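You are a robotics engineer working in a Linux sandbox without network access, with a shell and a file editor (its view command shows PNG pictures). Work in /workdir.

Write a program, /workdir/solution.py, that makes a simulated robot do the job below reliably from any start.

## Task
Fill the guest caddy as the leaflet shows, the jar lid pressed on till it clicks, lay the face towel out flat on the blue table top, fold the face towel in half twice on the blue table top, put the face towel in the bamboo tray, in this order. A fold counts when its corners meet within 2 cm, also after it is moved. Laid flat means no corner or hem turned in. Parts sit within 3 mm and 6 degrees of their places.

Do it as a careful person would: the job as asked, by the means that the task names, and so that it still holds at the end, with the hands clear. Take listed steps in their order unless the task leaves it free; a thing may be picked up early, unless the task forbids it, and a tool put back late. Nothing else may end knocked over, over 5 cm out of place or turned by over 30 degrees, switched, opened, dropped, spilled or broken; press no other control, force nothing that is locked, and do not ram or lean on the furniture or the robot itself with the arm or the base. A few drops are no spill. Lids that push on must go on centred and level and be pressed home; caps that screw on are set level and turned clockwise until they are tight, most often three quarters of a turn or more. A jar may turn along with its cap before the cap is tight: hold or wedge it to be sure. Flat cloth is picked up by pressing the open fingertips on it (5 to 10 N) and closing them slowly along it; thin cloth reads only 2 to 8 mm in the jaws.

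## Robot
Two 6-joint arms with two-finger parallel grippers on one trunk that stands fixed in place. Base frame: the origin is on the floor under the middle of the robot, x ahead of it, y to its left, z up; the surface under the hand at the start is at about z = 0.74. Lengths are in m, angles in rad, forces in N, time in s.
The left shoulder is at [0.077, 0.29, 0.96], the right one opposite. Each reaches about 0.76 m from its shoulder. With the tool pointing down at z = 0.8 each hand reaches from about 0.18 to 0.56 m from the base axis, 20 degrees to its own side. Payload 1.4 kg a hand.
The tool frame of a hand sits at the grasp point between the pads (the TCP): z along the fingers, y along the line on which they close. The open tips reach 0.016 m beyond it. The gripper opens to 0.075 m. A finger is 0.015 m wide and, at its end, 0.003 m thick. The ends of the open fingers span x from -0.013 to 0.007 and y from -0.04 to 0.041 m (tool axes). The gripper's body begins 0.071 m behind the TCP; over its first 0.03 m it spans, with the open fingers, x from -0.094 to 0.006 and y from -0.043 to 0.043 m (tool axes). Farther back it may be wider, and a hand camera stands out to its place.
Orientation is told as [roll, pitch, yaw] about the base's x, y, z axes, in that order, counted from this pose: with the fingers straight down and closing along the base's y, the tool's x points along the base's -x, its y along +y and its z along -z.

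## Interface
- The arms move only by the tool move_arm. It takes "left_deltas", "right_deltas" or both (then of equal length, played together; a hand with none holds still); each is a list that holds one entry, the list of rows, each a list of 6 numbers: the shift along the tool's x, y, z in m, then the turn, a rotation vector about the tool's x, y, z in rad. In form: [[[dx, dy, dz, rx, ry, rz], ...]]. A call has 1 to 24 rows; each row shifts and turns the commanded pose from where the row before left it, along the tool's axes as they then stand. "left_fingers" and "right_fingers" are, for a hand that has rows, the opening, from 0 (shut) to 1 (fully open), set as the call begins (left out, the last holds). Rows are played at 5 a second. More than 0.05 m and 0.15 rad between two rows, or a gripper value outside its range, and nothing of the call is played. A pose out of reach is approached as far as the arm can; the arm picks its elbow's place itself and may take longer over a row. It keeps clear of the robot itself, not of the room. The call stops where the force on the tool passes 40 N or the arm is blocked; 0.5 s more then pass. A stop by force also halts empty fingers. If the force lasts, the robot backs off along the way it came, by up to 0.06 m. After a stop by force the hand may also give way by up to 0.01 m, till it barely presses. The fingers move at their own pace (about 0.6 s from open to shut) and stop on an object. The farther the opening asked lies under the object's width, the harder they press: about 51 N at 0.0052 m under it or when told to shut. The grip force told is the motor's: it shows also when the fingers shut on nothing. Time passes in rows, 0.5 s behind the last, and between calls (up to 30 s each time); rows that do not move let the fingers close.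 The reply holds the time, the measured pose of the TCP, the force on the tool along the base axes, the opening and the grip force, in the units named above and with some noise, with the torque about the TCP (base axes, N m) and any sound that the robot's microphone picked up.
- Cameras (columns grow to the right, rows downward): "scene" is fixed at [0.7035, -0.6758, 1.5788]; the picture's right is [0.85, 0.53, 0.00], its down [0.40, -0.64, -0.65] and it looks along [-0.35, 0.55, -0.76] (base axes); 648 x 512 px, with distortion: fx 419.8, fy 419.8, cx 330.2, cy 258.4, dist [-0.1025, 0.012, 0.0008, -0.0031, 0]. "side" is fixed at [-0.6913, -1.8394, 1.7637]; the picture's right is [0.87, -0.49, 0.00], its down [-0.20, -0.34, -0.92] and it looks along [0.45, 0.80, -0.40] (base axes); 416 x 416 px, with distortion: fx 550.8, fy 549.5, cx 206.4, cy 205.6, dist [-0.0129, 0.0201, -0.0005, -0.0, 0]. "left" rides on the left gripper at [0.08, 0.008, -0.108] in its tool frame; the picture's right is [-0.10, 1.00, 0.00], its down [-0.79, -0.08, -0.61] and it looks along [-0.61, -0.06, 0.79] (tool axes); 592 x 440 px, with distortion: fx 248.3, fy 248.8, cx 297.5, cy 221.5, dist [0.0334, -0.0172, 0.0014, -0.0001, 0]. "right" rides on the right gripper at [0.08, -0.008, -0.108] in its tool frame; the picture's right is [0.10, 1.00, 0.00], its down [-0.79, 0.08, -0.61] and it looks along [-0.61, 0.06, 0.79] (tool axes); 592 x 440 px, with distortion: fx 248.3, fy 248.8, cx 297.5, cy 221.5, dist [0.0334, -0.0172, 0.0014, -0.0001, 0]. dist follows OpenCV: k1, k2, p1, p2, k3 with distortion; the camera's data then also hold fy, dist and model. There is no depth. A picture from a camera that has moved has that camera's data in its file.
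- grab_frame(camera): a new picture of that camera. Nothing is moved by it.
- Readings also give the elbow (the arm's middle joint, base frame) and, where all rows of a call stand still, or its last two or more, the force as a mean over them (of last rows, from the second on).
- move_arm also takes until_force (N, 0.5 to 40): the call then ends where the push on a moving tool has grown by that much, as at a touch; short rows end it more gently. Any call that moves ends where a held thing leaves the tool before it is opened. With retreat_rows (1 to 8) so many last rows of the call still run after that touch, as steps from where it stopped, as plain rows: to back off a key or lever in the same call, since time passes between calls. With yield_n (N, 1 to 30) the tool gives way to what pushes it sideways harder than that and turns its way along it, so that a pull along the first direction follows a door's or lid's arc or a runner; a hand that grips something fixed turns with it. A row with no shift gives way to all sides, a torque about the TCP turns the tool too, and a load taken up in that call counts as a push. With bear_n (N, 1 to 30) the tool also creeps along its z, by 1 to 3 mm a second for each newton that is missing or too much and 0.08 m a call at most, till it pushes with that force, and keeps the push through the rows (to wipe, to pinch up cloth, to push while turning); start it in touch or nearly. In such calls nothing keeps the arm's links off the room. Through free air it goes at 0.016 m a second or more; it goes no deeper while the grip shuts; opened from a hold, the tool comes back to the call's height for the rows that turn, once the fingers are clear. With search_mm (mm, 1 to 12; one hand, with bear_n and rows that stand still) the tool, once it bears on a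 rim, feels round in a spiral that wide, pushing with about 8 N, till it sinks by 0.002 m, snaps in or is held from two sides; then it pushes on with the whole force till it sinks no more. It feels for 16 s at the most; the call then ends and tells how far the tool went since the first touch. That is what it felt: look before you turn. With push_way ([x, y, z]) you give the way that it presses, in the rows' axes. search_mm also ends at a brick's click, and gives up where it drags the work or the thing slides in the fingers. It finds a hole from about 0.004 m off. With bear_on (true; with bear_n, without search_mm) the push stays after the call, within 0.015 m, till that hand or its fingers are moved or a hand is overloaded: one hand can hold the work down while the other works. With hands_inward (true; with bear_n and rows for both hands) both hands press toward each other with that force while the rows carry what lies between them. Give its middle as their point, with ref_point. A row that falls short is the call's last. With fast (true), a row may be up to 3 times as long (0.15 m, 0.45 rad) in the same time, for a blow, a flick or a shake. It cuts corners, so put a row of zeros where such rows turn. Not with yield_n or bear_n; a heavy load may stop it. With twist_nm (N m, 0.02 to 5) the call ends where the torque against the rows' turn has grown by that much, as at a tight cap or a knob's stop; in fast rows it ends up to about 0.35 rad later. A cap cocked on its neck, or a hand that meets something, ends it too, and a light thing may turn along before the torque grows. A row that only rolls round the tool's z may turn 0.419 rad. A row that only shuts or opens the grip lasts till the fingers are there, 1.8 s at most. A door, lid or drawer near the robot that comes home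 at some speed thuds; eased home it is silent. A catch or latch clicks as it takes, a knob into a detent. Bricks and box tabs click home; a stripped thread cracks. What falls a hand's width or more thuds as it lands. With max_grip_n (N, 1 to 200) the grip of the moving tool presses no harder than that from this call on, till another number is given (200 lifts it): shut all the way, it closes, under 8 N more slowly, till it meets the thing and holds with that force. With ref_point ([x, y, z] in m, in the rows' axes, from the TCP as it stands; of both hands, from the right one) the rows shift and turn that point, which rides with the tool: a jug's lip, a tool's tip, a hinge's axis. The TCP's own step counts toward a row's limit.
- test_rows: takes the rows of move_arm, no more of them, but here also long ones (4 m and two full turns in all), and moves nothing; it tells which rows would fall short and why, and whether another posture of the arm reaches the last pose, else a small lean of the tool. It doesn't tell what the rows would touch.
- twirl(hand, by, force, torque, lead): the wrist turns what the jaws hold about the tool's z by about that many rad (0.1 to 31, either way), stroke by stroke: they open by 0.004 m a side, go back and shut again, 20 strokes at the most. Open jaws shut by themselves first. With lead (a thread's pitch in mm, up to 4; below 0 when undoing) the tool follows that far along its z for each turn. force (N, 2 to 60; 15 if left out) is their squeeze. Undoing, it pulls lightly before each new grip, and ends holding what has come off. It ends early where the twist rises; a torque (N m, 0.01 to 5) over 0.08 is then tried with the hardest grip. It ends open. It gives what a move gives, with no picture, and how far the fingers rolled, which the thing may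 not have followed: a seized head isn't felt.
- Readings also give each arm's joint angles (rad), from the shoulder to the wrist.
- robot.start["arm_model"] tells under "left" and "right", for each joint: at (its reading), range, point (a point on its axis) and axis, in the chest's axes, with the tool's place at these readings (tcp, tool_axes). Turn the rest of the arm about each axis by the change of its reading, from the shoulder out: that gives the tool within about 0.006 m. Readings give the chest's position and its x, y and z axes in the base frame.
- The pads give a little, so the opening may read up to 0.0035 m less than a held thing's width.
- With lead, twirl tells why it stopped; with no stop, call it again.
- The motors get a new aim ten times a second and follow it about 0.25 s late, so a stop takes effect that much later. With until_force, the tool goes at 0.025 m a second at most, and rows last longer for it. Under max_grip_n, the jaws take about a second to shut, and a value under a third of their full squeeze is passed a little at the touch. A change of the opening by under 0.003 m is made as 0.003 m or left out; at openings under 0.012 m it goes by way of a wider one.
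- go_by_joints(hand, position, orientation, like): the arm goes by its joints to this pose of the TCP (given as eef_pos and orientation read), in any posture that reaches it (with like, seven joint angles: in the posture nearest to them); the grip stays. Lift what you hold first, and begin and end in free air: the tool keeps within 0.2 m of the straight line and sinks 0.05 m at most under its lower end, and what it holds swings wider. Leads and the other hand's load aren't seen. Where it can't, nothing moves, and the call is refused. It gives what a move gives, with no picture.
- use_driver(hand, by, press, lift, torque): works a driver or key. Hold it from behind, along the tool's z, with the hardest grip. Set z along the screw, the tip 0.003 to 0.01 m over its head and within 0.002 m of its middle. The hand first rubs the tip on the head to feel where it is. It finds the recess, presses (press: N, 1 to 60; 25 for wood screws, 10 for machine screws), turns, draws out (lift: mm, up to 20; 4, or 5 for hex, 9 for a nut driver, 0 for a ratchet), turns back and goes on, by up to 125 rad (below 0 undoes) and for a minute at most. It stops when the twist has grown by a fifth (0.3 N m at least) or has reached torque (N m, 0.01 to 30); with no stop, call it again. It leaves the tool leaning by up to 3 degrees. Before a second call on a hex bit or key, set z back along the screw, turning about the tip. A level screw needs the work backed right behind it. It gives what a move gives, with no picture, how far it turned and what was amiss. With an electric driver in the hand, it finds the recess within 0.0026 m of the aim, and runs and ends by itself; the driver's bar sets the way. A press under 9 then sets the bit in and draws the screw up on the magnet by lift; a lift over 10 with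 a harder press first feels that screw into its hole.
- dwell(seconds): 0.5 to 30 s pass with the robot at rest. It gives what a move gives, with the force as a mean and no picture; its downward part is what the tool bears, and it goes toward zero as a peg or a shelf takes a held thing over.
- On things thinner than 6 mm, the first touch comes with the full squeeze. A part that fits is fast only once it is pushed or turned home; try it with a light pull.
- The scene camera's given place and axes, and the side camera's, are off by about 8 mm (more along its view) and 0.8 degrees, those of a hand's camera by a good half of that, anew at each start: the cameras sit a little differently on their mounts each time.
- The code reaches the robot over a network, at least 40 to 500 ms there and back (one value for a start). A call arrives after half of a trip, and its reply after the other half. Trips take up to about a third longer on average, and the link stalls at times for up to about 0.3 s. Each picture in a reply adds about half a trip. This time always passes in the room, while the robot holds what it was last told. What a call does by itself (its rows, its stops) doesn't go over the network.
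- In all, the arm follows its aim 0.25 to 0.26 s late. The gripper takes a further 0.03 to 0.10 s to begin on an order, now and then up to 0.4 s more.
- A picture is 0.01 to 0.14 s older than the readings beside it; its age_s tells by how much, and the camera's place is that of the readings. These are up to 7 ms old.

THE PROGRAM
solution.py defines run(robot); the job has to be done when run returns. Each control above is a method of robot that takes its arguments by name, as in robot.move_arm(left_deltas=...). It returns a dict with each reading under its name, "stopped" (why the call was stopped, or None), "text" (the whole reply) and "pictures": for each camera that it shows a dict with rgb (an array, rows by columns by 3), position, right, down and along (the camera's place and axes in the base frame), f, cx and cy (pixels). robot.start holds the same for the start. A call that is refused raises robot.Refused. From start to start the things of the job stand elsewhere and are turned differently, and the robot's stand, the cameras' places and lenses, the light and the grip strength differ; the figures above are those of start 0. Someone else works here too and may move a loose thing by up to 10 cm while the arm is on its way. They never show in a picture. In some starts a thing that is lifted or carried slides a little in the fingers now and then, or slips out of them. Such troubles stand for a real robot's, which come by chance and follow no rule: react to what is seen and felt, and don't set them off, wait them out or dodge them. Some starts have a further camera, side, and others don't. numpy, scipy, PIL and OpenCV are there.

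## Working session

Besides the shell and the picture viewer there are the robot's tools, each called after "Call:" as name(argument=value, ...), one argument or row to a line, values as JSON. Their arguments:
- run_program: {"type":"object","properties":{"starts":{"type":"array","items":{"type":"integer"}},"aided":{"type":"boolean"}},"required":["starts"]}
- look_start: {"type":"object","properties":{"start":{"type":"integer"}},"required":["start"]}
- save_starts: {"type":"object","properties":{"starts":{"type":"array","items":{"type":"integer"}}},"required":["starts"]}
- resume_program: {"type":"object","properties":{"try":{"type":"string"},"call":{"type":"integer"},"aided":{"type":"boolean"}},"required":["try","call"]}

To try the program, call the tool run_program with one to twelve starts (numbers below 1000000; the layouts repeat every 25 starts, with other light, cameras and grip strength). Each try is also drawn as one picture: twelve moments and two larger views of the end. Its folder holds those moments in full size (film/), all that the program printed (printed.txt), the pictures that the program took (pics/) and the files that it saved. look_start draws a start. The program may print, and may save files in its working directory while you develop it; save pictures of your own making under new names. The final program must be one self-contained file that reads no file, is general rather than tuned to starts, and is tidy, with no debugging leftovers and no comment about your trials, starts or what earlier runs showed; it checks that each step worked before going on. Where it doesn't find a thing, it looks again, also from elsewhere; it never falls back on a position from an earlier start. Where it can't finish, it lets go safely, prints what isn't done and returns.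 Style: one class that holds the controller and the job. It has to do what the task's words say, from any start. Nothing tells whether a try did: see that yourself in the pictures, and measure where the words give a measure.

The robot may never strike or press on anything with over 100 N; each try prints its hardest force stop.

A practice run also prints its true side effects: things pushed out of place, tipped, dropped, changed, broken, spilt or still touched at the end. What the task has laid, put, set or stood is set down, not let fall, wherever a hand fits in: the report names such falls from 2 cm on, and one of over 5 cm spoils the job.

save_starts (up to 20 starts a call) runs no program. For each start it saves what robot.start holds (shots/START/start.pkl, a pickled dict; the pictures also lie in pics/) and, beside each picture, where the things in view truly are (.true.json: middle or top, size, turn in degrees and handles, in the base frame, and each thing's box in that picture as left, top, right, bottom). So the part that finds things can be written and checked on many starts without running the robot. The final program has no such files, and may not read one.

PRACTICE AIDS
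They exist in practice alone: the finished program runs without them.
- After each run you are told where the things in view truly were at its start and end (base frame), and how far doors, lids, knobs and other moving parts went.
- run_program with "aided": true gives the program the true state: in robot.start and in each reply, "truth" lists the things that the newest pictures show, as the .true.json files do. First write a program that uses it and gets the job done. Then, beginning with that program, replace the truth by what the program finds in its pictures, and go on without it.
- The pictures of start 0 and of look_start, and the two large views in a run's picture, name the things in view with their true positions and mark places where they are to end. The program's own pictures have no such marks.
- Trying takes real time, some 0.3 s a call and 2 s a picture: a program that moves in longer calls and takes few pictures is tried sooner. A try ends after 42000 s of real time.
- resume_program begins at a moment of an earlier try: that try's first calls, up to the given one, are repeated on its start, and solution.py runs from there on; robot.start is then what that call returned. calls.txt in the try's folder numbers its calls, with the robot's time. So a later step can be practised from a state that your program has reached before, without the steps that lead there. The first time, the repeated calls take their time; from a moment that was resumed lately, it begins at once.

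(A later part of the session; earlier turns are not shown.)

```bash
cd /workdir && for s in 1 6 7 9 26; do echo == $s; grep -v '^ \|^Trace\|^$' runs/012_start$s/log.txt | grep -v ' grip \| find ' | cut -c1-250 ; done
```

```text
== 1
[15 19] start open 0.31 top 0.806 [[580, -107, 743], [553, -245, 743], [546, -296, 744], [394, -121, 749]] sides [140.6, 51.5, 231.8, 186.6] jaws [0.0749, 0.0749]
[15 19]    seen 1.0 area 0.0374 ([[450.7, -290.7], [619.5, -280.0], [671.0, -109.1], [362.3, -142.8]], 'sides', [169.2, 178.5, 310.6, 172.3], 'missing', [20.7, 14.4, 31.9, 26.8], 'misfit', 22.9)
[15 19] doubt 0.3941710016104641
[15 19] LAY sep 0.25 release 1 {'left': (-0.93, 0.3, -0.79, 0.0), 'right': (1.56, 0.0, -0.01, 0.0)} [ 0.432 -0.14 ]
[21 36] MISSED [0.0035, 0.0008]
[27 48] again open 0.33 top 0.806 [[581, -108, 744], [557, -243, 743], [553, -300, 743], [384, -122, 744]] sides [137.1, 57.1, 245.5, 197.5] jaws [0.0749, 0.0749]
[27 48]    seen 1.0 area 0.0379 ([[463.8, -300.0], [636.0, -259.5], [667.5, -103.4], [357.7, -144.2]], 'sides', [176.9, 159.3, 312.5, 188.6], 'missing', [20.5, 18.1, 27.7, 25.3], 'misfit', 21.7)
[27 48] NO PLAN
[30 50] again open 0.33 top 0.806 [[581, -108, 744], [557, -243, 743], [553, -300, 743], [384, -122, 744]] sides [137.1, 57.1, 245.5, 197.5] jaws [0.0749, 0.0749]
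[30 50]    seen 1.0 area 0.0381 ([[463.8, -299.6], [636.9, -259.9], [669.9, -102.8], [357.9, -144.2]], 'sides', [177.6, 160.5, 314.8, 188.1], 'missing', [20.6, 18.0, 28.6, 25.2], 'misfit', 21.4)
[30 50] LAY sep 0.25 release 0 {'left': (-0.04, 0.45, 0.01, 0.0), 'right': (1.59, 0.0, -0.01, 0.0)} [ 0.432 -0.14 ]
[37 66] pinched open 0.29 top 0.806 [[581, -109, 746], [567, -246, 743], [547, -301, 752], [388, -134, 757]] sides [137.7, 59.2, 230.6, 194.9] jaws [0.0016, 0.0043]
[40 76] hang open 0.21 top 1.116 [[644, -228, 879], [651, -294, 1009], [582, -260, 1036], [591, -10, 1049]] sides [146.0, 81.5, 250.5, 281.5] jaws [0.0016, 0.0043]
[40 76]    sep [1.6, 247.1, -4.0] [ 3.  -2.7 -0.3] [10.1  2.2  5.1]
[43 85] laid open 0.52 top 0.804 [[518, -188, 743], [393, -324, 743], [267, -260, 759], [292, -14, 761]] sides [184.7, 142.2, 247.3, 285.8] jaws [0.0016, 0.0043]
[51 96] FLAT open 0.59 top 0.79 [[518, -188, 743], [363, -357, 755], [276, -280, 750], [292, -5, 749]] sides [229.6, 116.3, 275.5, 290.9] jaws [0.0749, 0.0745]
[51 96]    seen 1.0 area 0.0512 ([[367.6, -404.4], [511.1, -177.4], [282.6, 15.4], [281.4, -253.3]], 'sides', [268.5, 299.0, 268.7, 174.0], 'missing', [13.3, 4.0, 27.3, 3.7], 'misfit', 18.1)
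[51 96] LAY sep 0.265 release 1 {'left': (-1.97, 0.0, -1.59, 0.0), 'right': (1.44, 0.0, 1.59, 0.0)} [ 0.432 -0.14 ]
[58 109] pinched open 0.57 top 0.793 [[514, -188, 743], [345, -367, 751], [294, -288, 763], [304, -11, 762]] sides [246.3, 94.8, 277.2, 275.3] jaws [0.0035, 0.0074]
[62 120] hang open 0.19 top 1.103 [[664, -201, 881], [571, -280, 958], [583, -268, 1050], [588, -1, 1052]] sides [144.3, 93.6, 267.1, 273.9] jaws [0.0035, 0.0074]
[62 120]    sep [3.3, 257.4, -1.7] [-1.1 -0.3 -1.2] [-10.1  -1.6  -6.7]
[65 130] laid open 0.57 top 0.79 [[510, -164, 743], [334, -335, 743], [293, -279, 761], [294, -1, 759]] sides [245.4, 71.7, 278.0, 271.1] jaws [0.0035, 0.007]
[67 134] TEXT left hand out of reach, approached as far as the arm can: row 1 (row 1: the arm can't take that pose from this posture; short by 0.0 m and 0.07 rad)
[74 144] FLAT open 0.62 top 0.78 [[512, -162, 743], [332, -338, 743], [276, -280, 743], [284, 9, 748]] sides [251.7, 80.6, 289.2, 285.0] jaws [0.0745, 0.0749]
[74 144]    seen 1.0 area 0.0531 ([[262.8, -238.7], [341.0, -374.4], [515.6, -166.2], [280.5, 31.3]], 'sides', [156.6, 271.7, 307.0, 270.6], 'missing', [2.2, 10.4, 6.7, 26.8], 'misfit', 11.8)
[76 147] end open 0.62 top 0.78 [[512, -162, 743], [332, -338, 743], [276, -280, 743], [284, 9, 748]] sides [251.7, 80.6, 289.2, 285.0] jaws [0.0745, 0.0749]
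== 6
[15 20] start open 0.33 top 0.807 [[555, 110, 743], [570, -38, 743], [578, -97, 748], [406, 57, 749]] sides [148.8, 59.7, 230.9, 158.3] jaws [0.0751, 0.0751]
[15 20]    seen 1.0 area 0.0344 ([[427.9, -82.6], [580.9, -99.8], [644.0, 128.3], [387.9, 33.9]], 'sides', [154.0, 236.7, 273.0, 123.2], 'missing', [12.8, 3.9, 18.2, 14.4], 'misfit', 31.0)
[15 20] doubt 0.4353525398530734
[15 20] LAY sep 0.25 release 2 {'left': (-0.89, 0.0, -0.79, -0.2), 'right': (0.81, 0.45, -0.78, -0.2)} [0.384 0.01 ]
[22 34] pinched open 0.33 top 0.8 [[549, 115, 743], [578, -36, 743], [561, -78, 746], [412, 58, 763]] sides [153.8, 45.4, 202.4, 149.7] jaws [0.0034, 0.0027]
[25 43] hang open 0.12 top 1.079 [[556, 187, 810], [550, -96, 785], [556, -103, 1053], [540, 135, 1062]] sides [284.2, 268.2, 238.7, 257.8] jaws [0.0034, 0.0024]
[25 43]    sep [-1.8, 242.6, 0.9] [-9.6  2.6 -6.2] [-2.3  0.3 -2. ]
[28 52] laid open 0.88 top 0.779 [[502, 178, 743], [500, -104, 743], [250, -111, 753], [241, 137, 769]] sides [282.0, 250.3, 248.7, 265.5] jaws [0.0034, 0.0024]
[36 66] FLAT open 0.99 top 0.754 [[501, 176, 743], [509, -120, 743], [220, -131, 754], [210, 158, 743]] sides [296.1, 289.4, 289.4, 291.6] jaws [0.0751, 0.0751]
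[36 66]    seen 1.0 area 0.0873 ([[212.3, -138.0], [513.6, -126.4], [502.8, 176.0], [216.2, 155.0]], 'sides', [301.5, 302.5, 287.4, 293.0], 'missing', [10.7, 8.3, 6.0, 3.3], 'misfit', 7.5)
[36 66] NO PLAN
[39 69] again open 0.99 top 0.754 [[501, 176, 743], [509, -120, 743], [220, -131, 754], [210, 158, 743]] sides [296.1, 289.4, 289.4, 291.6] jaws [0.0751, 0.0751]
[39 69]    seen 1.0 area 0.0873 ([[211.9, -137.6], [513.3, -125.4], [501.9, 176.7], [215.5, 155.7]], 'sides', [301.6, 302.3, 287.2, 293.3], 'missing', [11.0, 8.6, 6.1, 3.2], 'misfit', 7.5)
[39 69] NO PLAN
[42 71] again open 0.99 top 0.754 [[501, 176, 743], [509, -120, 743], [220, -131, 754], [210, 158, 743]] sides [296.1, 289.4, 289.4, 291.6] jaws [0.0751, 0.0751]
[42 71]    seen 1.0 area 0.0872 ([[212.0, -137.8], [513.4, -126.9], [502.8, 175.1], [216.6, 155.3]], 'sides', [301.5, 302.2, 286.9, 293.1], 'missing', [10.8, 8.7, 6.2, 3.2], 'misfit', 7.3)
[42 71] LAY sep 0.265 release 2 {'left': (-1.57, 0.0, -1.59, 0.0), 'right': (1.61, 0.0, 1.59, 0.0)} [0.384 0.01 ]
[43 77] TEXT left hand out of reach, approached as far as the arm can: row 19 (row 19: the arm would meet the robot's body; short by 0.006 m and 0.0 rad)
[43 77] TROUBLE in travel left hand out of reach, approached as far as the arm can
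[43 77] Traceback (most recent call last):
<run_path>.Trouble: left hand out of reach, approached as far as the arm can
== 7
[15 18] start open 0.35 top 0.792 [[523, -179, 743], [472, -318, 743], [454, -372, 747], [342, -162, 749]] sides [148.1, 57.1, 238.0, 181.9] jaws [0.0749, 0.0749]
[15 18]    seen 1.0 area 0.0368 ([[362.1, -341.9], [531.0, -362.7], [586.0, -195.2], [309.5, -169.7]], 'sides', [170.2, 176.3, 277.7, 180.1], 'missing', [22.1, 16.4, 13.0, 23.4], 'misfit', 20.9)
[15 18] doubt 0.4225568532822235
[15 18] LAY sep 0.25 release 0 {'left': (-1.12, 0.45, -0.79, -0.2), 'right': (-0.11, 0.0, -1.56, 0.0)} [ 0.382 -0.18 ]
[21 31] MISSED [0.0039, 0.0]
[27 42] again open 0.37 top 0.79 [[525, -177, 743], [470, -318, 742], [447, -374, 748], [336, -156, 748]] sides [151.4, 60.8, 244.6, 190.2] jaws [0.0749, 0.0749]
[27 42]    seen 1.0 area 0.038 ([[358.3, -344.5], [531.3, -357.1], [586.7, -193.0], [310.7, -160.7]], 'sides', [173.5, 173.2, 277.8, 189.9], 'missing', [24.2, 15.4, 15.9, 20.3], 'misfit', 24.4)
[27 42] NO PLAN
[30 44] again open 0.37 top 0.79 [[525, -177, 743], [470, -318, 742], [447, -374, 748], [336, -156, 748]] sides [151.4, 60.8, 244.6, 190.2] jaws [0.0749, 0.0749]
[30 44]    seen 1.0 area 0.038 ([[359.2, -345.5], [532.5, -356.4], [585.7, -192.6], [310.3, -160.7]], 'sides', [173.7, 172.3, 277.3, 191.2], 'missing', [24.3, 14.9, 15.8, 20.7], 'misfit', 24.5)
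[30 44] LAY sep 0.25 release 2 {'left': (-0.29, 0.45, 0.01, -0.2), 'right': (1.24, 0.0, -0.01, -0.2)} [ 0.382 -0.18 ]
[37 58] pinched open 0.34 top 0.796 [[525, -176, 743], [475, -318, 743], [461, -380, 745], [334, -167, 762]] sides [150.5, 63.6, 248.6, 192.2] jaws [0.0029, 0.0018]
[40 67] hang open 0.25 top 1.109 [[615, -225, 887], [607, -332, 1008], [583, -288, 946], [538, -49, 1066]] sides [161.7, 79.7, 271.2, 262.6] jaws [0.0026, 0.0013]
[40 67]    sep [1.7, 248.9, 5.4] [-10.6   4.6  -5.5] [-9.2  2.  -6.6]
[43 76] laid open 0.55 top 0.779 [[486, -196, 743], [321, -403, 743], [378, -275, 743], [247, -54, 767]] sides [264.7, 140.1, 258.0, 279.0] jaws [0.0023, 0.0013]
[51 89] FLAT open 0.59 top 0.776 [[465, -200, 743], [290, -415, 743], [370, -261, 743], [220, -34, 745]] sides [277.2, 173.5, 272.1, 295.9] jaws [0.0746, 0.0749]
[51 89]    seen 1.0 area 0.0458 ([[244.3, -223.7], [288.6, -452.1], [460.0, -196.2], [245.7, -30.9]], 'sides', [232.7, 308.0, 270.7, 192.8], 'missing', [0.4, 30.9, 1.5, 10.9], 'misfit', 13.2)
[51 89] NO PLAN
[53 93] end open 0.59 top 0.776 [[465, -200, 743], [290, -415, 743], [370, -261, 743], [220, -34, 745]] sides [277.2, 173.5, 272.1, 295.9] jaws [0.0746, 0.0749]
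== 9
[16 25] start open 0.33 top 0.809 [[600, 20, 743], [583, -122, 743], [581, -174, 744], [414, -11, 749]] sides [143.0, 52.0, 233.4, 188.7] jaws [0.075, 0.075]
[16 25]    seen 1.0 area 0.0356 ([[492.2, -158.0], [623.0, -135.1], [651.4, 57.1], [374.0, -28.1]], 'sides', [132.8, 194.3, 290.1, 175.6], 'missing', [20.0, 15.1, 2.9, 34.0], 'misfit', 25.3)
[16 25] doubt 1.1123645137519973
[16 25] LAY sep 0.25 release 1 {'left': (-0.81, 0.7, 0.78, -0.2), 'right': (-0.89, 0.0, 0.79, -0.2)} [ 0.378 -0.02 ]
[22 41] MISSED [0.0, 0.0021]
[28 55] again open 0.35 top 0.809 [[600, 21, 743], [584, -122, 743], [577, -178, 747], [412, 1, 753]] sides [143.9, 56.6, 243.5, 189.3] jaws [0.075, 0.075]
[28 55]    seen 1.0 area 0.0384 ([[483.5, -156.2], [624.5, -134.6], [661.2, 63.5], [374.0, -12.4]], 'sides', [142.6, 201.5, 297.0, 180.8], 'missing', [21.5, 15.8, 4.7, 33.0], 'misfit', 25.9)
[28 55] NO PLAN
[31 59] again open 0.35 top 0.809 [[600, 21, 743], [584, -122, 743], [577, -178, 747], [412, 1, 753]] sides [143.9, 56.6, 243.5, 189.3] jaws [0.075, 0.075]
[31 59]    seen 1.0 area 0.0385 ([[487.5, -157.2], [625.3, -132.9], [661.7, 64.6], [372.4, -13.2]], 'sides', [139.9, 200.8, 299.6, 184.4], 'missing', [22.5, 15.2, 4.6, 34.6], 'misfit', 26.2)
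[31 59] LAY sep 0.25 release 0 {'left': (-0.17, 0.0, 0.01, -0.2), 'right': (1.03, 0.3, -0.01, -0.2)} [ 0.378 -0.02 ]
[38 74] pinched open 0.31 top 0.807 [[593, 28, 743], [589, -120, 743], [562, -190, 760], [415, -3, 762]] sides [148.1, 76.9, 237.9, 181.7] jaws [0.0023, 0.0038]
[41 84] hang open 0.18 top 1.064 [[573, 113, 805], [540, -168, 810], [521, -169, 1053], [535, 96, 1054]] sides [283.0, 243.7, 265.4, 252.5] jaws [0.0023, 0.0038]
[41 84]    sep [0.3, 248.0, -5.4] [ 9.7 -5.1  5.7] [-9.8 -2.1 -6.6]
[44 93] laid open 0.81 top 0.774 [[481, 105, 743], [444, -184, 743], [227, -167, 773], [238, 91, 767]] sides [291.4, 219.7, 258.3, 244.6] jaws [0.0023, 0.0038]
[52 105] FLAT open 0.85 top 0.777 [[481, 105, 743], [445, -184, 743], [217, -175, 761], [238, 103, 755]] sides [291.2, 228.9, 278.9, 243.3] jaws [0.075, 0.075]
[52 105]    seen 1.0 area 0.0828 ([[216.6, -159.6], [475.4, -182.5], [508.2, 125.3], [246.0, 165.1]], 'sides', [259.7, 309.6, 265.2, 326.0], 'missing', [2.7, 9.9, 10.2, 32.3], 'misfit', 27.5)
[52 105] LAY sep 0.265 release 1 {'left': (-1.61, 0.0, -1.59, 0.0), 'right': (-1.19, -0.2, -0.78, -0.2)} [ 0.378 -0.02 ]
[59 120] pinched open 0.86 top 0.776 [[474, 105, 743], [445, -183, 743], [239, -172, 774], [254, 98, 766]] sides [289.5, 208.6, 270.5, 221.3] jaws [0.0021, 0.0027]
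[63 132] hang open 0.16 top 1.08 [[532, 105, 784], [545, -186, 802], [548, -166, 1080], [546, 94, 1066]] sides [291.8, 278.7, 260.4, 282.6] jaws [0.0021, 0.0025]
[63 132]    sep [-1.7, 266.7, -5.0] [-0.9 -0.8 -1.3] [-2.8 -1.1 -2.5]
[66 142] laid open 0.9 top 0.773 [[477, 105, 743], [477, -190, 743], [258, -176, 771], [243, 91, 766]] sides [295.0, 221.2, 267.5, 235.5] jaws [0.0021, 0.0025]
[75 159] FLAT open 0.89 top 0.779 [[470, 105, 743], [471, -190, 743], [228, -179, 765], [239, 104, 747]] sides [295.0, 244.2, 283.8, 231.0] jaws [0.0745, 0.075]
[75 159]    seen 1.0 area 0.0857 ([[205.4, -176.1], [490.5, -186.9], [492.0, 130.1], [241.0, 151.4]], 'sides', [285.3, 317.0, 251.9, 329.5], 'missing', [24.6, 7.6, 7.8, 30.4], 'misfit', 28.1)
[77 164] end open 0.89 top 0.779 [[470, 105, 743], [471, -190, 743], [228, -179, 765], [239, 104, 747]] sides [295.0, 244.2, 283.8, 231.0] jaws [0.0745, 0.075]
== 26
[15 18] start open 0.31 top 0.806 [[580, -107, 743], [553, -245, 743], [546, -296, 744], [394, -121, 749]] sides [140.6, 51.5, 231.8, 186.6] jaws [0.075, 0.075]
[15 18]    seen 1.0 area 0.038 ([[450.0, -293.2], [620.0, -284.2], [673.3, -112.3], [360.7, -143.8]], 'sides', [170.3, 180.0, 314.2, 174.0], 'missing', [21.0, 14.3, 33.6, 27.4], 'misfit', 23.5)
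[15 18] doubt 0.46020292850295275
[15 18] LAY sep 0.25 release 2 {'left': (-0.95, 0.3, -0.79, 0.0), 'right': (1.55, 0.0, -0.01, 0.0)} [ 0.43 -0.14]
[21 32] MISSED [0.0028, 0.0003]
[22 34] Traceback (most recent call last):
<run_path>.Trouble: the left hand cannot reach [ 0.403 -0.138  0.877]
```

```bash
cd /workdir && python dev/pics.py 012_start1 3 1.3 150,80,480,340 37 40 43 012_start7:40 012_start7:43 012_start9:41 012_start9:44 012_start9:63 012_start9:66
```

```text
(no output)
```

View /workdir/view/a.png

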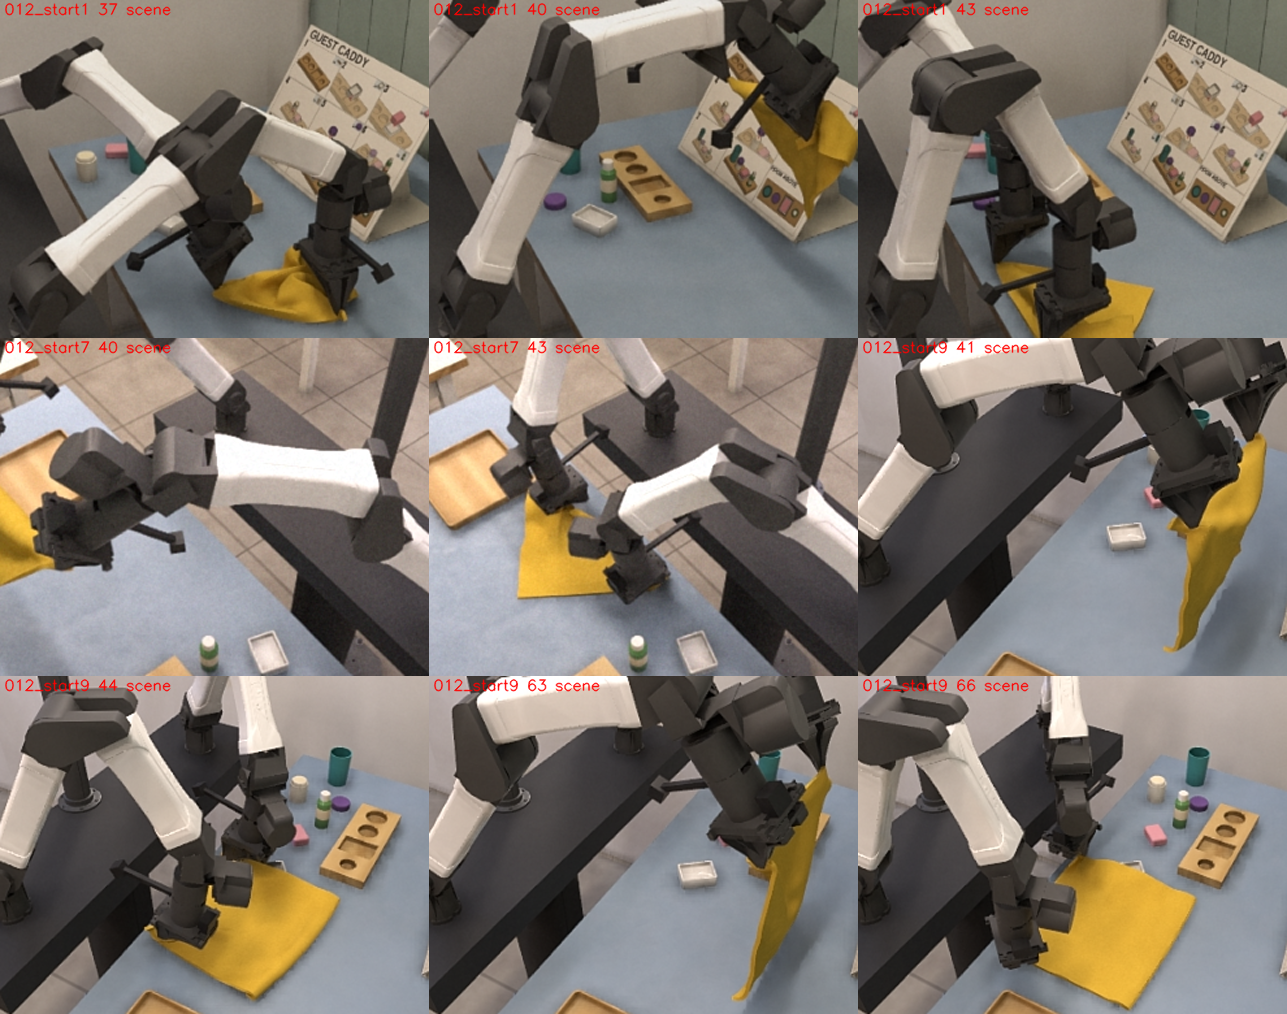

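```bash
cd /workdir && cat > dev/t_cl2.py <<'EOF'
# top views of hand pictures with true corners: run:call ...
from lib import *
ims=[];labs=[];C={}
half=float(sys.argv[1]); cols=int(sys.argv[2])
for a in sys.argv[3:]:
    r,n=a.split(':'); n=int(n); r=glob.glob(f'/workdir/runs/{r.replace("_","_start")}')[0].split('/')[-1]
    D=C[r]=C.get(r) or run_log(r)
    while not (D['calls'][n-1][0]=='grab_frame' and D['calls'][n-1][1]['camera'] in HANDS): n-=1
    J,h,rr=restore(r,n,D); v=J.look(h); t=towel_truth(rr); cl=cloth_outline([v])
    if cl is None: print(a,'none'); continue
    ims.append(draw_cloth([v],cl,t,half)); labs.append(f'{a} {n} {h}')
montage(ims,cols,'view/a.png',1.0,None,labs)
EOF
python dev/t_cl2.py 0.19 3 012_1:15 012_6:15 012_7:15 012_9:16 012_1:51 012_1:74 012_7:51 012_6:36 012_9:75 && python dev/pics.py 012_start1 3 0.75 - 17 18 012_start7:17 012_start7:18 012_start9:18 012_start9:19 && cp view/a.png view/b.png && python dev/t_cl2.py 0.19 3 012_1:15 012_6:15 012_7:15 012_9:16 012_1:51 012_1:74 012_7:51 012_6:36 012_9:75
```

```text
(no output)
```

View /workdir/view/a.png

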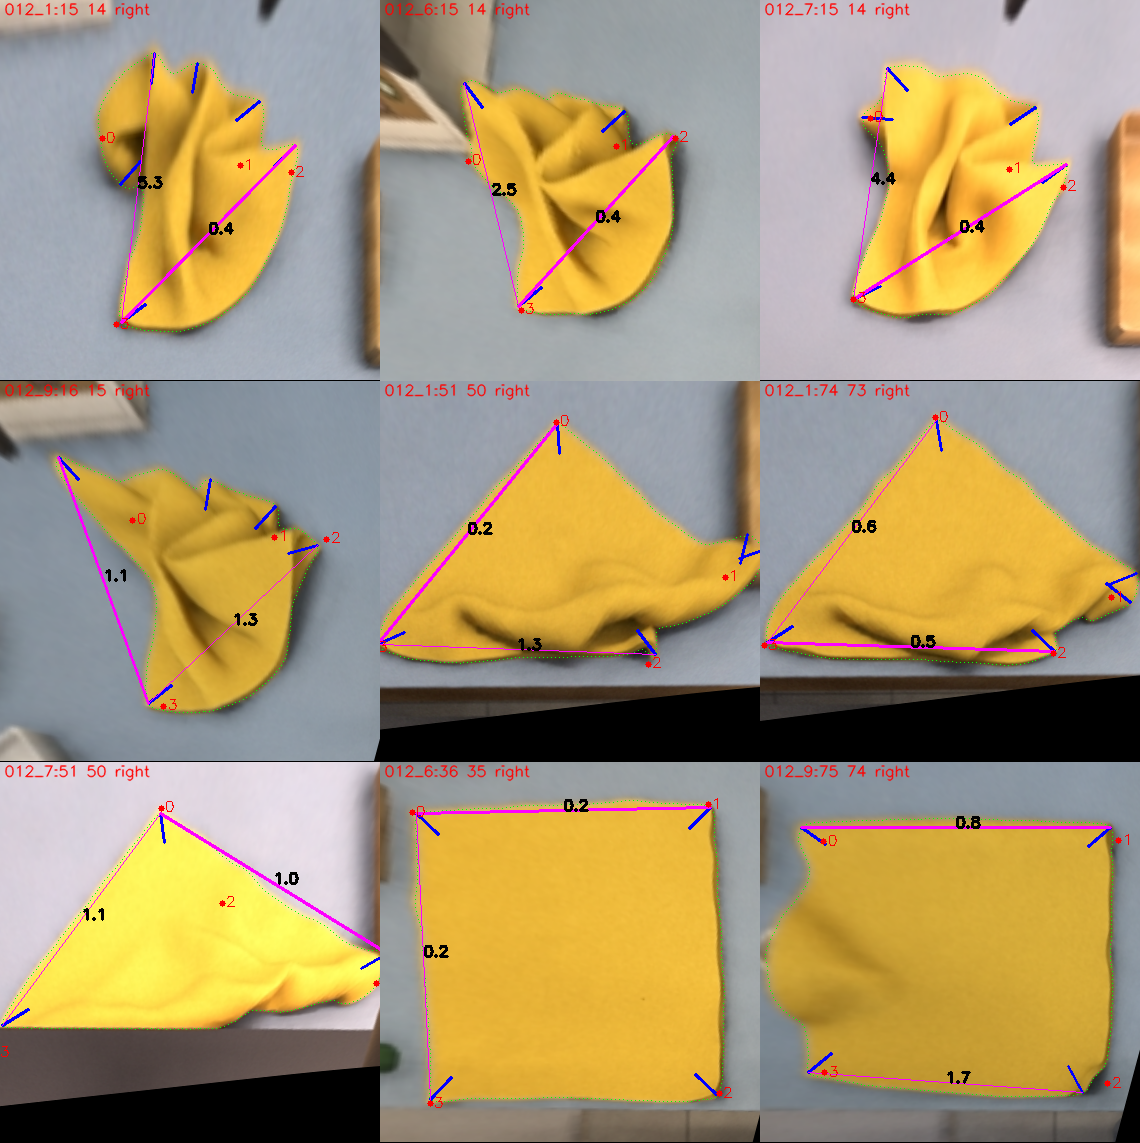

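View /workdir/view/b.png

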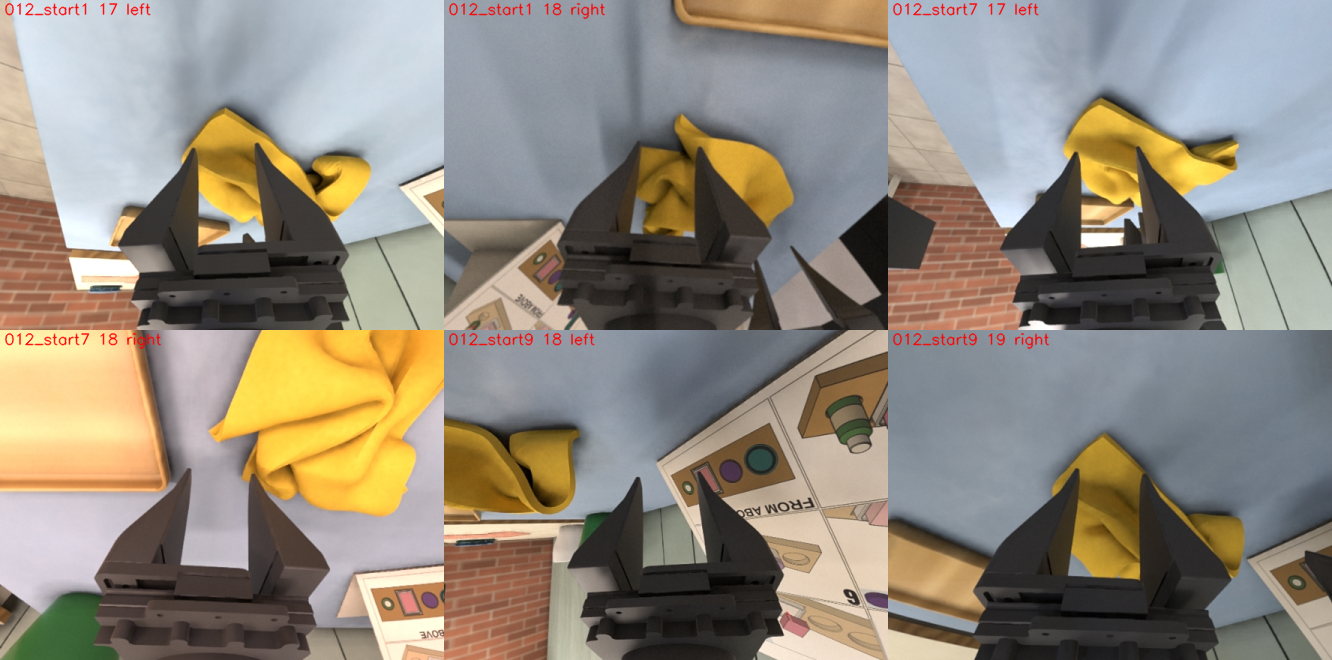

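```bash
cd /workdir && cat > /tmp/t.py <<'EOF'
import sys; sys.path.insert(0,'/workdir/dev')
from lib import *
np.set_printoptions(precision=3)
D=run_log('012_start6'); J,h,rr=restore('012_start6',41,D)
J.reading=D['calls'][42][2]
print(J.reading['text'][:900])
for h in HANDS:
    p,a=J.read_pose(h); pt,at_=J.pose(h); print(h,p,pt,np.degrees(rotvec(at_@a.T)),gaps(hand_points(p,a,.045),[STAND,TRUNK]),gaps(hand_points(pt,at_,.045),[STAND,TRUNK]),J.angles(h), forward(J.arms[h],J.angles(h))[2])
D=run_log('012_start1'); print(D['calls'][66][2]['text'][:600]); print(J.arms['left'].limits)
EOF
python /tmp/t.py; cat dev/t_self3.py | head -40
```

```text
time_s: 77.3
left_eef_pos: [0.2237, 0.1513, 0.8167]
left_orientation: [-0.045, 0.014, -1.611]
left_wrist_force: [1.2, -0.2, 1.7]
left_moment: [0.04, 0.12, 0.04]
left_opening: 0.0449
left_finger_force: 0.1
left_joint angles: [0.857, 0.187, 0.0, 2.327, 0.668, 1.546, -0.754]
left_elbow: [0.1051, 0.2479, 1.2191]
left hand out of reach, approached as far as the arm can: row 19 (row 19: the arm would meet the robot's body; short by 0.006 m and 0.0 rad)
right_eef_pos: [0.2256, -0.1216, 0.8087]
right_orientation: [0.038, -0.005, 1.569]
right_wrist_force: [-1.2, -1.3, 2.2]
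right_moment: [0.0, 0.07, 0.0]
right_opening: 0.0449
right_finger_force: 0.1
right_joint angles: [0.909, 0.272, 0.0, 2.251, 0.635, 1.538, -0.66]
right_elbow: [0.116, -0.2281, 1.214]
left joints allow a turn about the tool's z of: [0.175, -2.967]
right joints allow a turn about the tool's z of: [2.967, -0.175]
chest position: [-
left [0.224 0.151 0.817] [0.224 0.147 0.816] [-0.402 -2.111  3.116] [0.009 0.105] [0.01  0.108] [ 0.856  0.187  2.328  0.667  1.548 -0.755] [[0.06  0.3   0.919]
 [0.073 0.285 0.96 ]
 [0.105 0.248 1.219]
 [0.231 0.102 1.056]
 [0.255 0.075 0.981]
 [0.228 0.105 0.947]]
right [ 0.226 -0.122  0.809] [ 0.228 -0.116  0.81 ] [ 0.019 -2.062  2.341] [0.014 0.11 ] [0.012 0.107] [ 0.911  0.274  2.251  0.637  1.538 -0.659] [[ 0.06  -0.3    0.919]
 [ 0.072 -0.284  0.96 ]
 [ 0.116 -0.228  1.214]
 [ 0.233 -0.077  1.049]
 [ 0.256 -0.047  0.974]
 [ 0.231 -0.078  0.94 ]]
time_s: 133.7
left_eef_pos: [0.2906, -0.0206, 0.7681]
left_orientation: [0.059, -0.061, -1.595]
left_wrist_force: [0.7, -0.1, 0.7]
left_mean force: [0.33, -1.44, 0.39]
left_moment: [0.04, -0.05, 0.06]
left_opening: 0.0445
left_finger_force: 0.0
left_joint angles: [1.014, 0.759, 0.0, 1.646, 0.653, 1.587, -0.578]
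left_elbow: [0.166, 0.1289, 1.1519]
left hand out of reach, approached as far as the arm can: row 1 (row 1: the arm can't take that pose from this posture; short by 0.0 m and 0.07 rad)
right_eef_pos: [0.2917, -0.2696, 0.7606]
right_orientation: [0.024, 0.005, 1.627]
right_wrist_force: [
[[-2.583  3.019]
 [-1.536  2.059]
 [ 0.035  3.054]
 [-1.536  1.536]
 [ 0.035  3.107]
 [-2.059  2.059]]
from lib import *
import re
n1=len(block((-0.094, 0.007), (-0.046, 0.046), (-0.1, -0.06)))+len(block((-0.076, -0.012), (-0.032, 0.032), (-0.22, -0.1), 0.03)); n2=len(HAND_BODY)
out=[]
for r in ('010_start6','010_start15'):
    D=run_log(r); J=GuestCaddyJob(Fake(D['start'])); arm=J.arms['right']
    T=[(p['right'],'short' in t,re.search(r'short by ([0-9.]+)',t)) for p,t in pickle.load(open(f'runs/{r}/tests.pkl','rb')) if len(p)==1]
    for P,bad,m in T:
        p=hand_points(*P,OPENING); rest=np.vstack([p[:n1],p[n2:]]); g=gaps(rest,[STAND])[0]
        j=forward(arm,reach(arm,*P)[0])[2]; up=resampled(np.vstack([j[0]-.05*UP,j[:3]]),.005,closed=False)[0]
        c=(P[0]+P[1]@[0.08,-0.008,-0.108])[None]
        if g>0.003 and cdist(rest,up).min()>.055: out.append((min(gaps(c,[STAND])[0],cdist(c,up).min()-.04),gaps(c,[STAND])[0],cdist(c,up).min(),bad,float(m[1]) if m else 0,*c[0],gaps(j[3:],[STAND])[0]))
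out=np.array(sorted(out)); np.set_printoptions(precision=3); print(out[:32,1:]); print(out[32:][out[32:,3]>0,1:])
```

```bash
cd /workdir && python - <<'EOF'
p='/workdir/src/35_cloth.py'; s=open(p).read()
s=s.replace('''    seen tells for each point whether the views show what lies beyond it.
''','''    For each point, seen tells whether the views show what lies beyond it, and creased how
    sharply the cloth near it is shaded.
''')
s=s.replace('''    return Record(points=points, seen=known[i, j] > 0, area=abs(area), middle=points.mean(0))
''','''    light = cv2.GaussianBlur(plan_map(views, [view.light for view in views], z)[0], (0, 0), 1.5)
    shading = 100 * np.hypot(*np.gradient(light)) * cv2.erode(mask, disc(8))
    return Record(points=points, seen=known[i, j] > 0, creased=cv2.dilate(shading, disc(35))[i, j],
                  area=abs(area), middle=points.mean(0))
''')
s=s.replace('''def cloth_outline(''','''def disc(radius):
    return cv2.getStructuringElement(cv2.MORPH_ELLIPSE, (2 * radius + 1,) * 2)


def cloth_outline(''')
a=s.index('def cloth_corners'); b=s.index('def quadrangle')
s=s[:a]+'''def cloth_corners(cloth):
    """The outline's sharp corners in their order, each with the way that leads into the cloth
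    and a doubt that it is a true corner which lies flat and alone."""
    turn, wide, corners = bends(cloth), bends(cloth, 45), []
    for i in np.flatnonzero((turn > 0.7) & (turn == maximum_filter1d(turn, 31, mode="wrap"))):
        around = np.arange(i - 30, i + 31) % len(turn)
        if cloth.seen[around[18:-18]].all():
            points = cloth.points[around]
            inward = unit(unit(points[0] - points[30]) + unit(points[-1] - points[30]))
            doubt = (2 * max(0.0, abs(turn[i] - 1.4) - 0.25) + 2 * max(0.0, abs(wide[i] - 1.55) - 0.2)
                     + 0.3 * max(0.0, cloth.creased[i] - 1.5))
            corners.append(Record(index=i, xy=points[30], inward=inward, doubt=doubt))
    return corners


def hems(cloth):
    """Ways to take the towel by one hem, the likeliest first.

    Each is a pair of corners, or a corner and a place on its hem, in the outline's order; along
    tells how far each lies from the hem's beginning.
    """
    corners, turn, found = cloth_corners(cloth), bends(cloth), []
    rough = (turn > 0.7) | (turn < -0.4) | ~cloth.seen
    for corner, way in product(corners, (1, -1)):
        run = (corner.index + way * np.arange(340)) % len(turn)
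        length = 20 + int(np.argmax([*rough[run[20:]], True]))
        for other in corners:
            between = (other.index - corner.index) % len(turn)
            if way == 1 and between < length + 20 and abs(0.001 * between - TOWEL) < 0.04:
                found.append(Record(
                    ends=(corner, other), along=(0.0, TOWEL),
                    doubt=corner.doubt + other.doubt + abs(0.001 * between - TOWEL + 0.005) / 0.04))
        for far in range(150, min(length - 35, 241), 10):
            ahead = unit(cloth.points[run[far + 15]] - cloth.points[run[far - 15]])
            inward = unit(way * turned_left(ahead) - ahead)
            place = Record(xy=cloth.points[run[far]] + INSET * 0.7 * ahead, inward=inward)
            far_end = 0.001 * far + INSET * 0.7
            found.append(Record(
                ends=(corner, place)[::way], along=(0.0, far_end) if way == 1 else (TOWEL - far_end, TOWEL),
                doubt=1.0 + corner.doubt + (240 - far) / 100
                + 0.3 * max(0.0, cloth.creased[run[far]] - 1.5)))
    return sorted(found, key=lambda hem: hem.doubt)


'''+s[b:]
open(p,'w').write(s)
p='/workdir/dev/lib.py'; s=open(p).read()
s=s.replace('''(255,0,0),2)
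''','''(255,0,0),2); cv2.putText(o,'%.1f/%.1f'%(c.doubt,cl.creased[c.index]),tuple((px(c.xy-.01*c.inward)+[-20,0]).astype(int).tolist()),0,.4,(120,0,0),1)
''').replace("for k,h in enumerate(hems(cl)[:2]):","H=hems(cl); H=H[:1]+[h for h in H if norm(h.ends[0].xy-H[0].ends[0].xy)+norm(h.ends[1].xy-H[0].ends[1].xy)>.15][:1]\n    for k,h in enumerate(H):")
open(p,'w').write(s)
EOF
python dev/t_cl2.py 0.19 3 012_1:15 012_6:15 012_7:15 012_9:16 012_1:51 012_1:74 012_7:51 012_6:36 012_9:52
```

```text
(no output)
```

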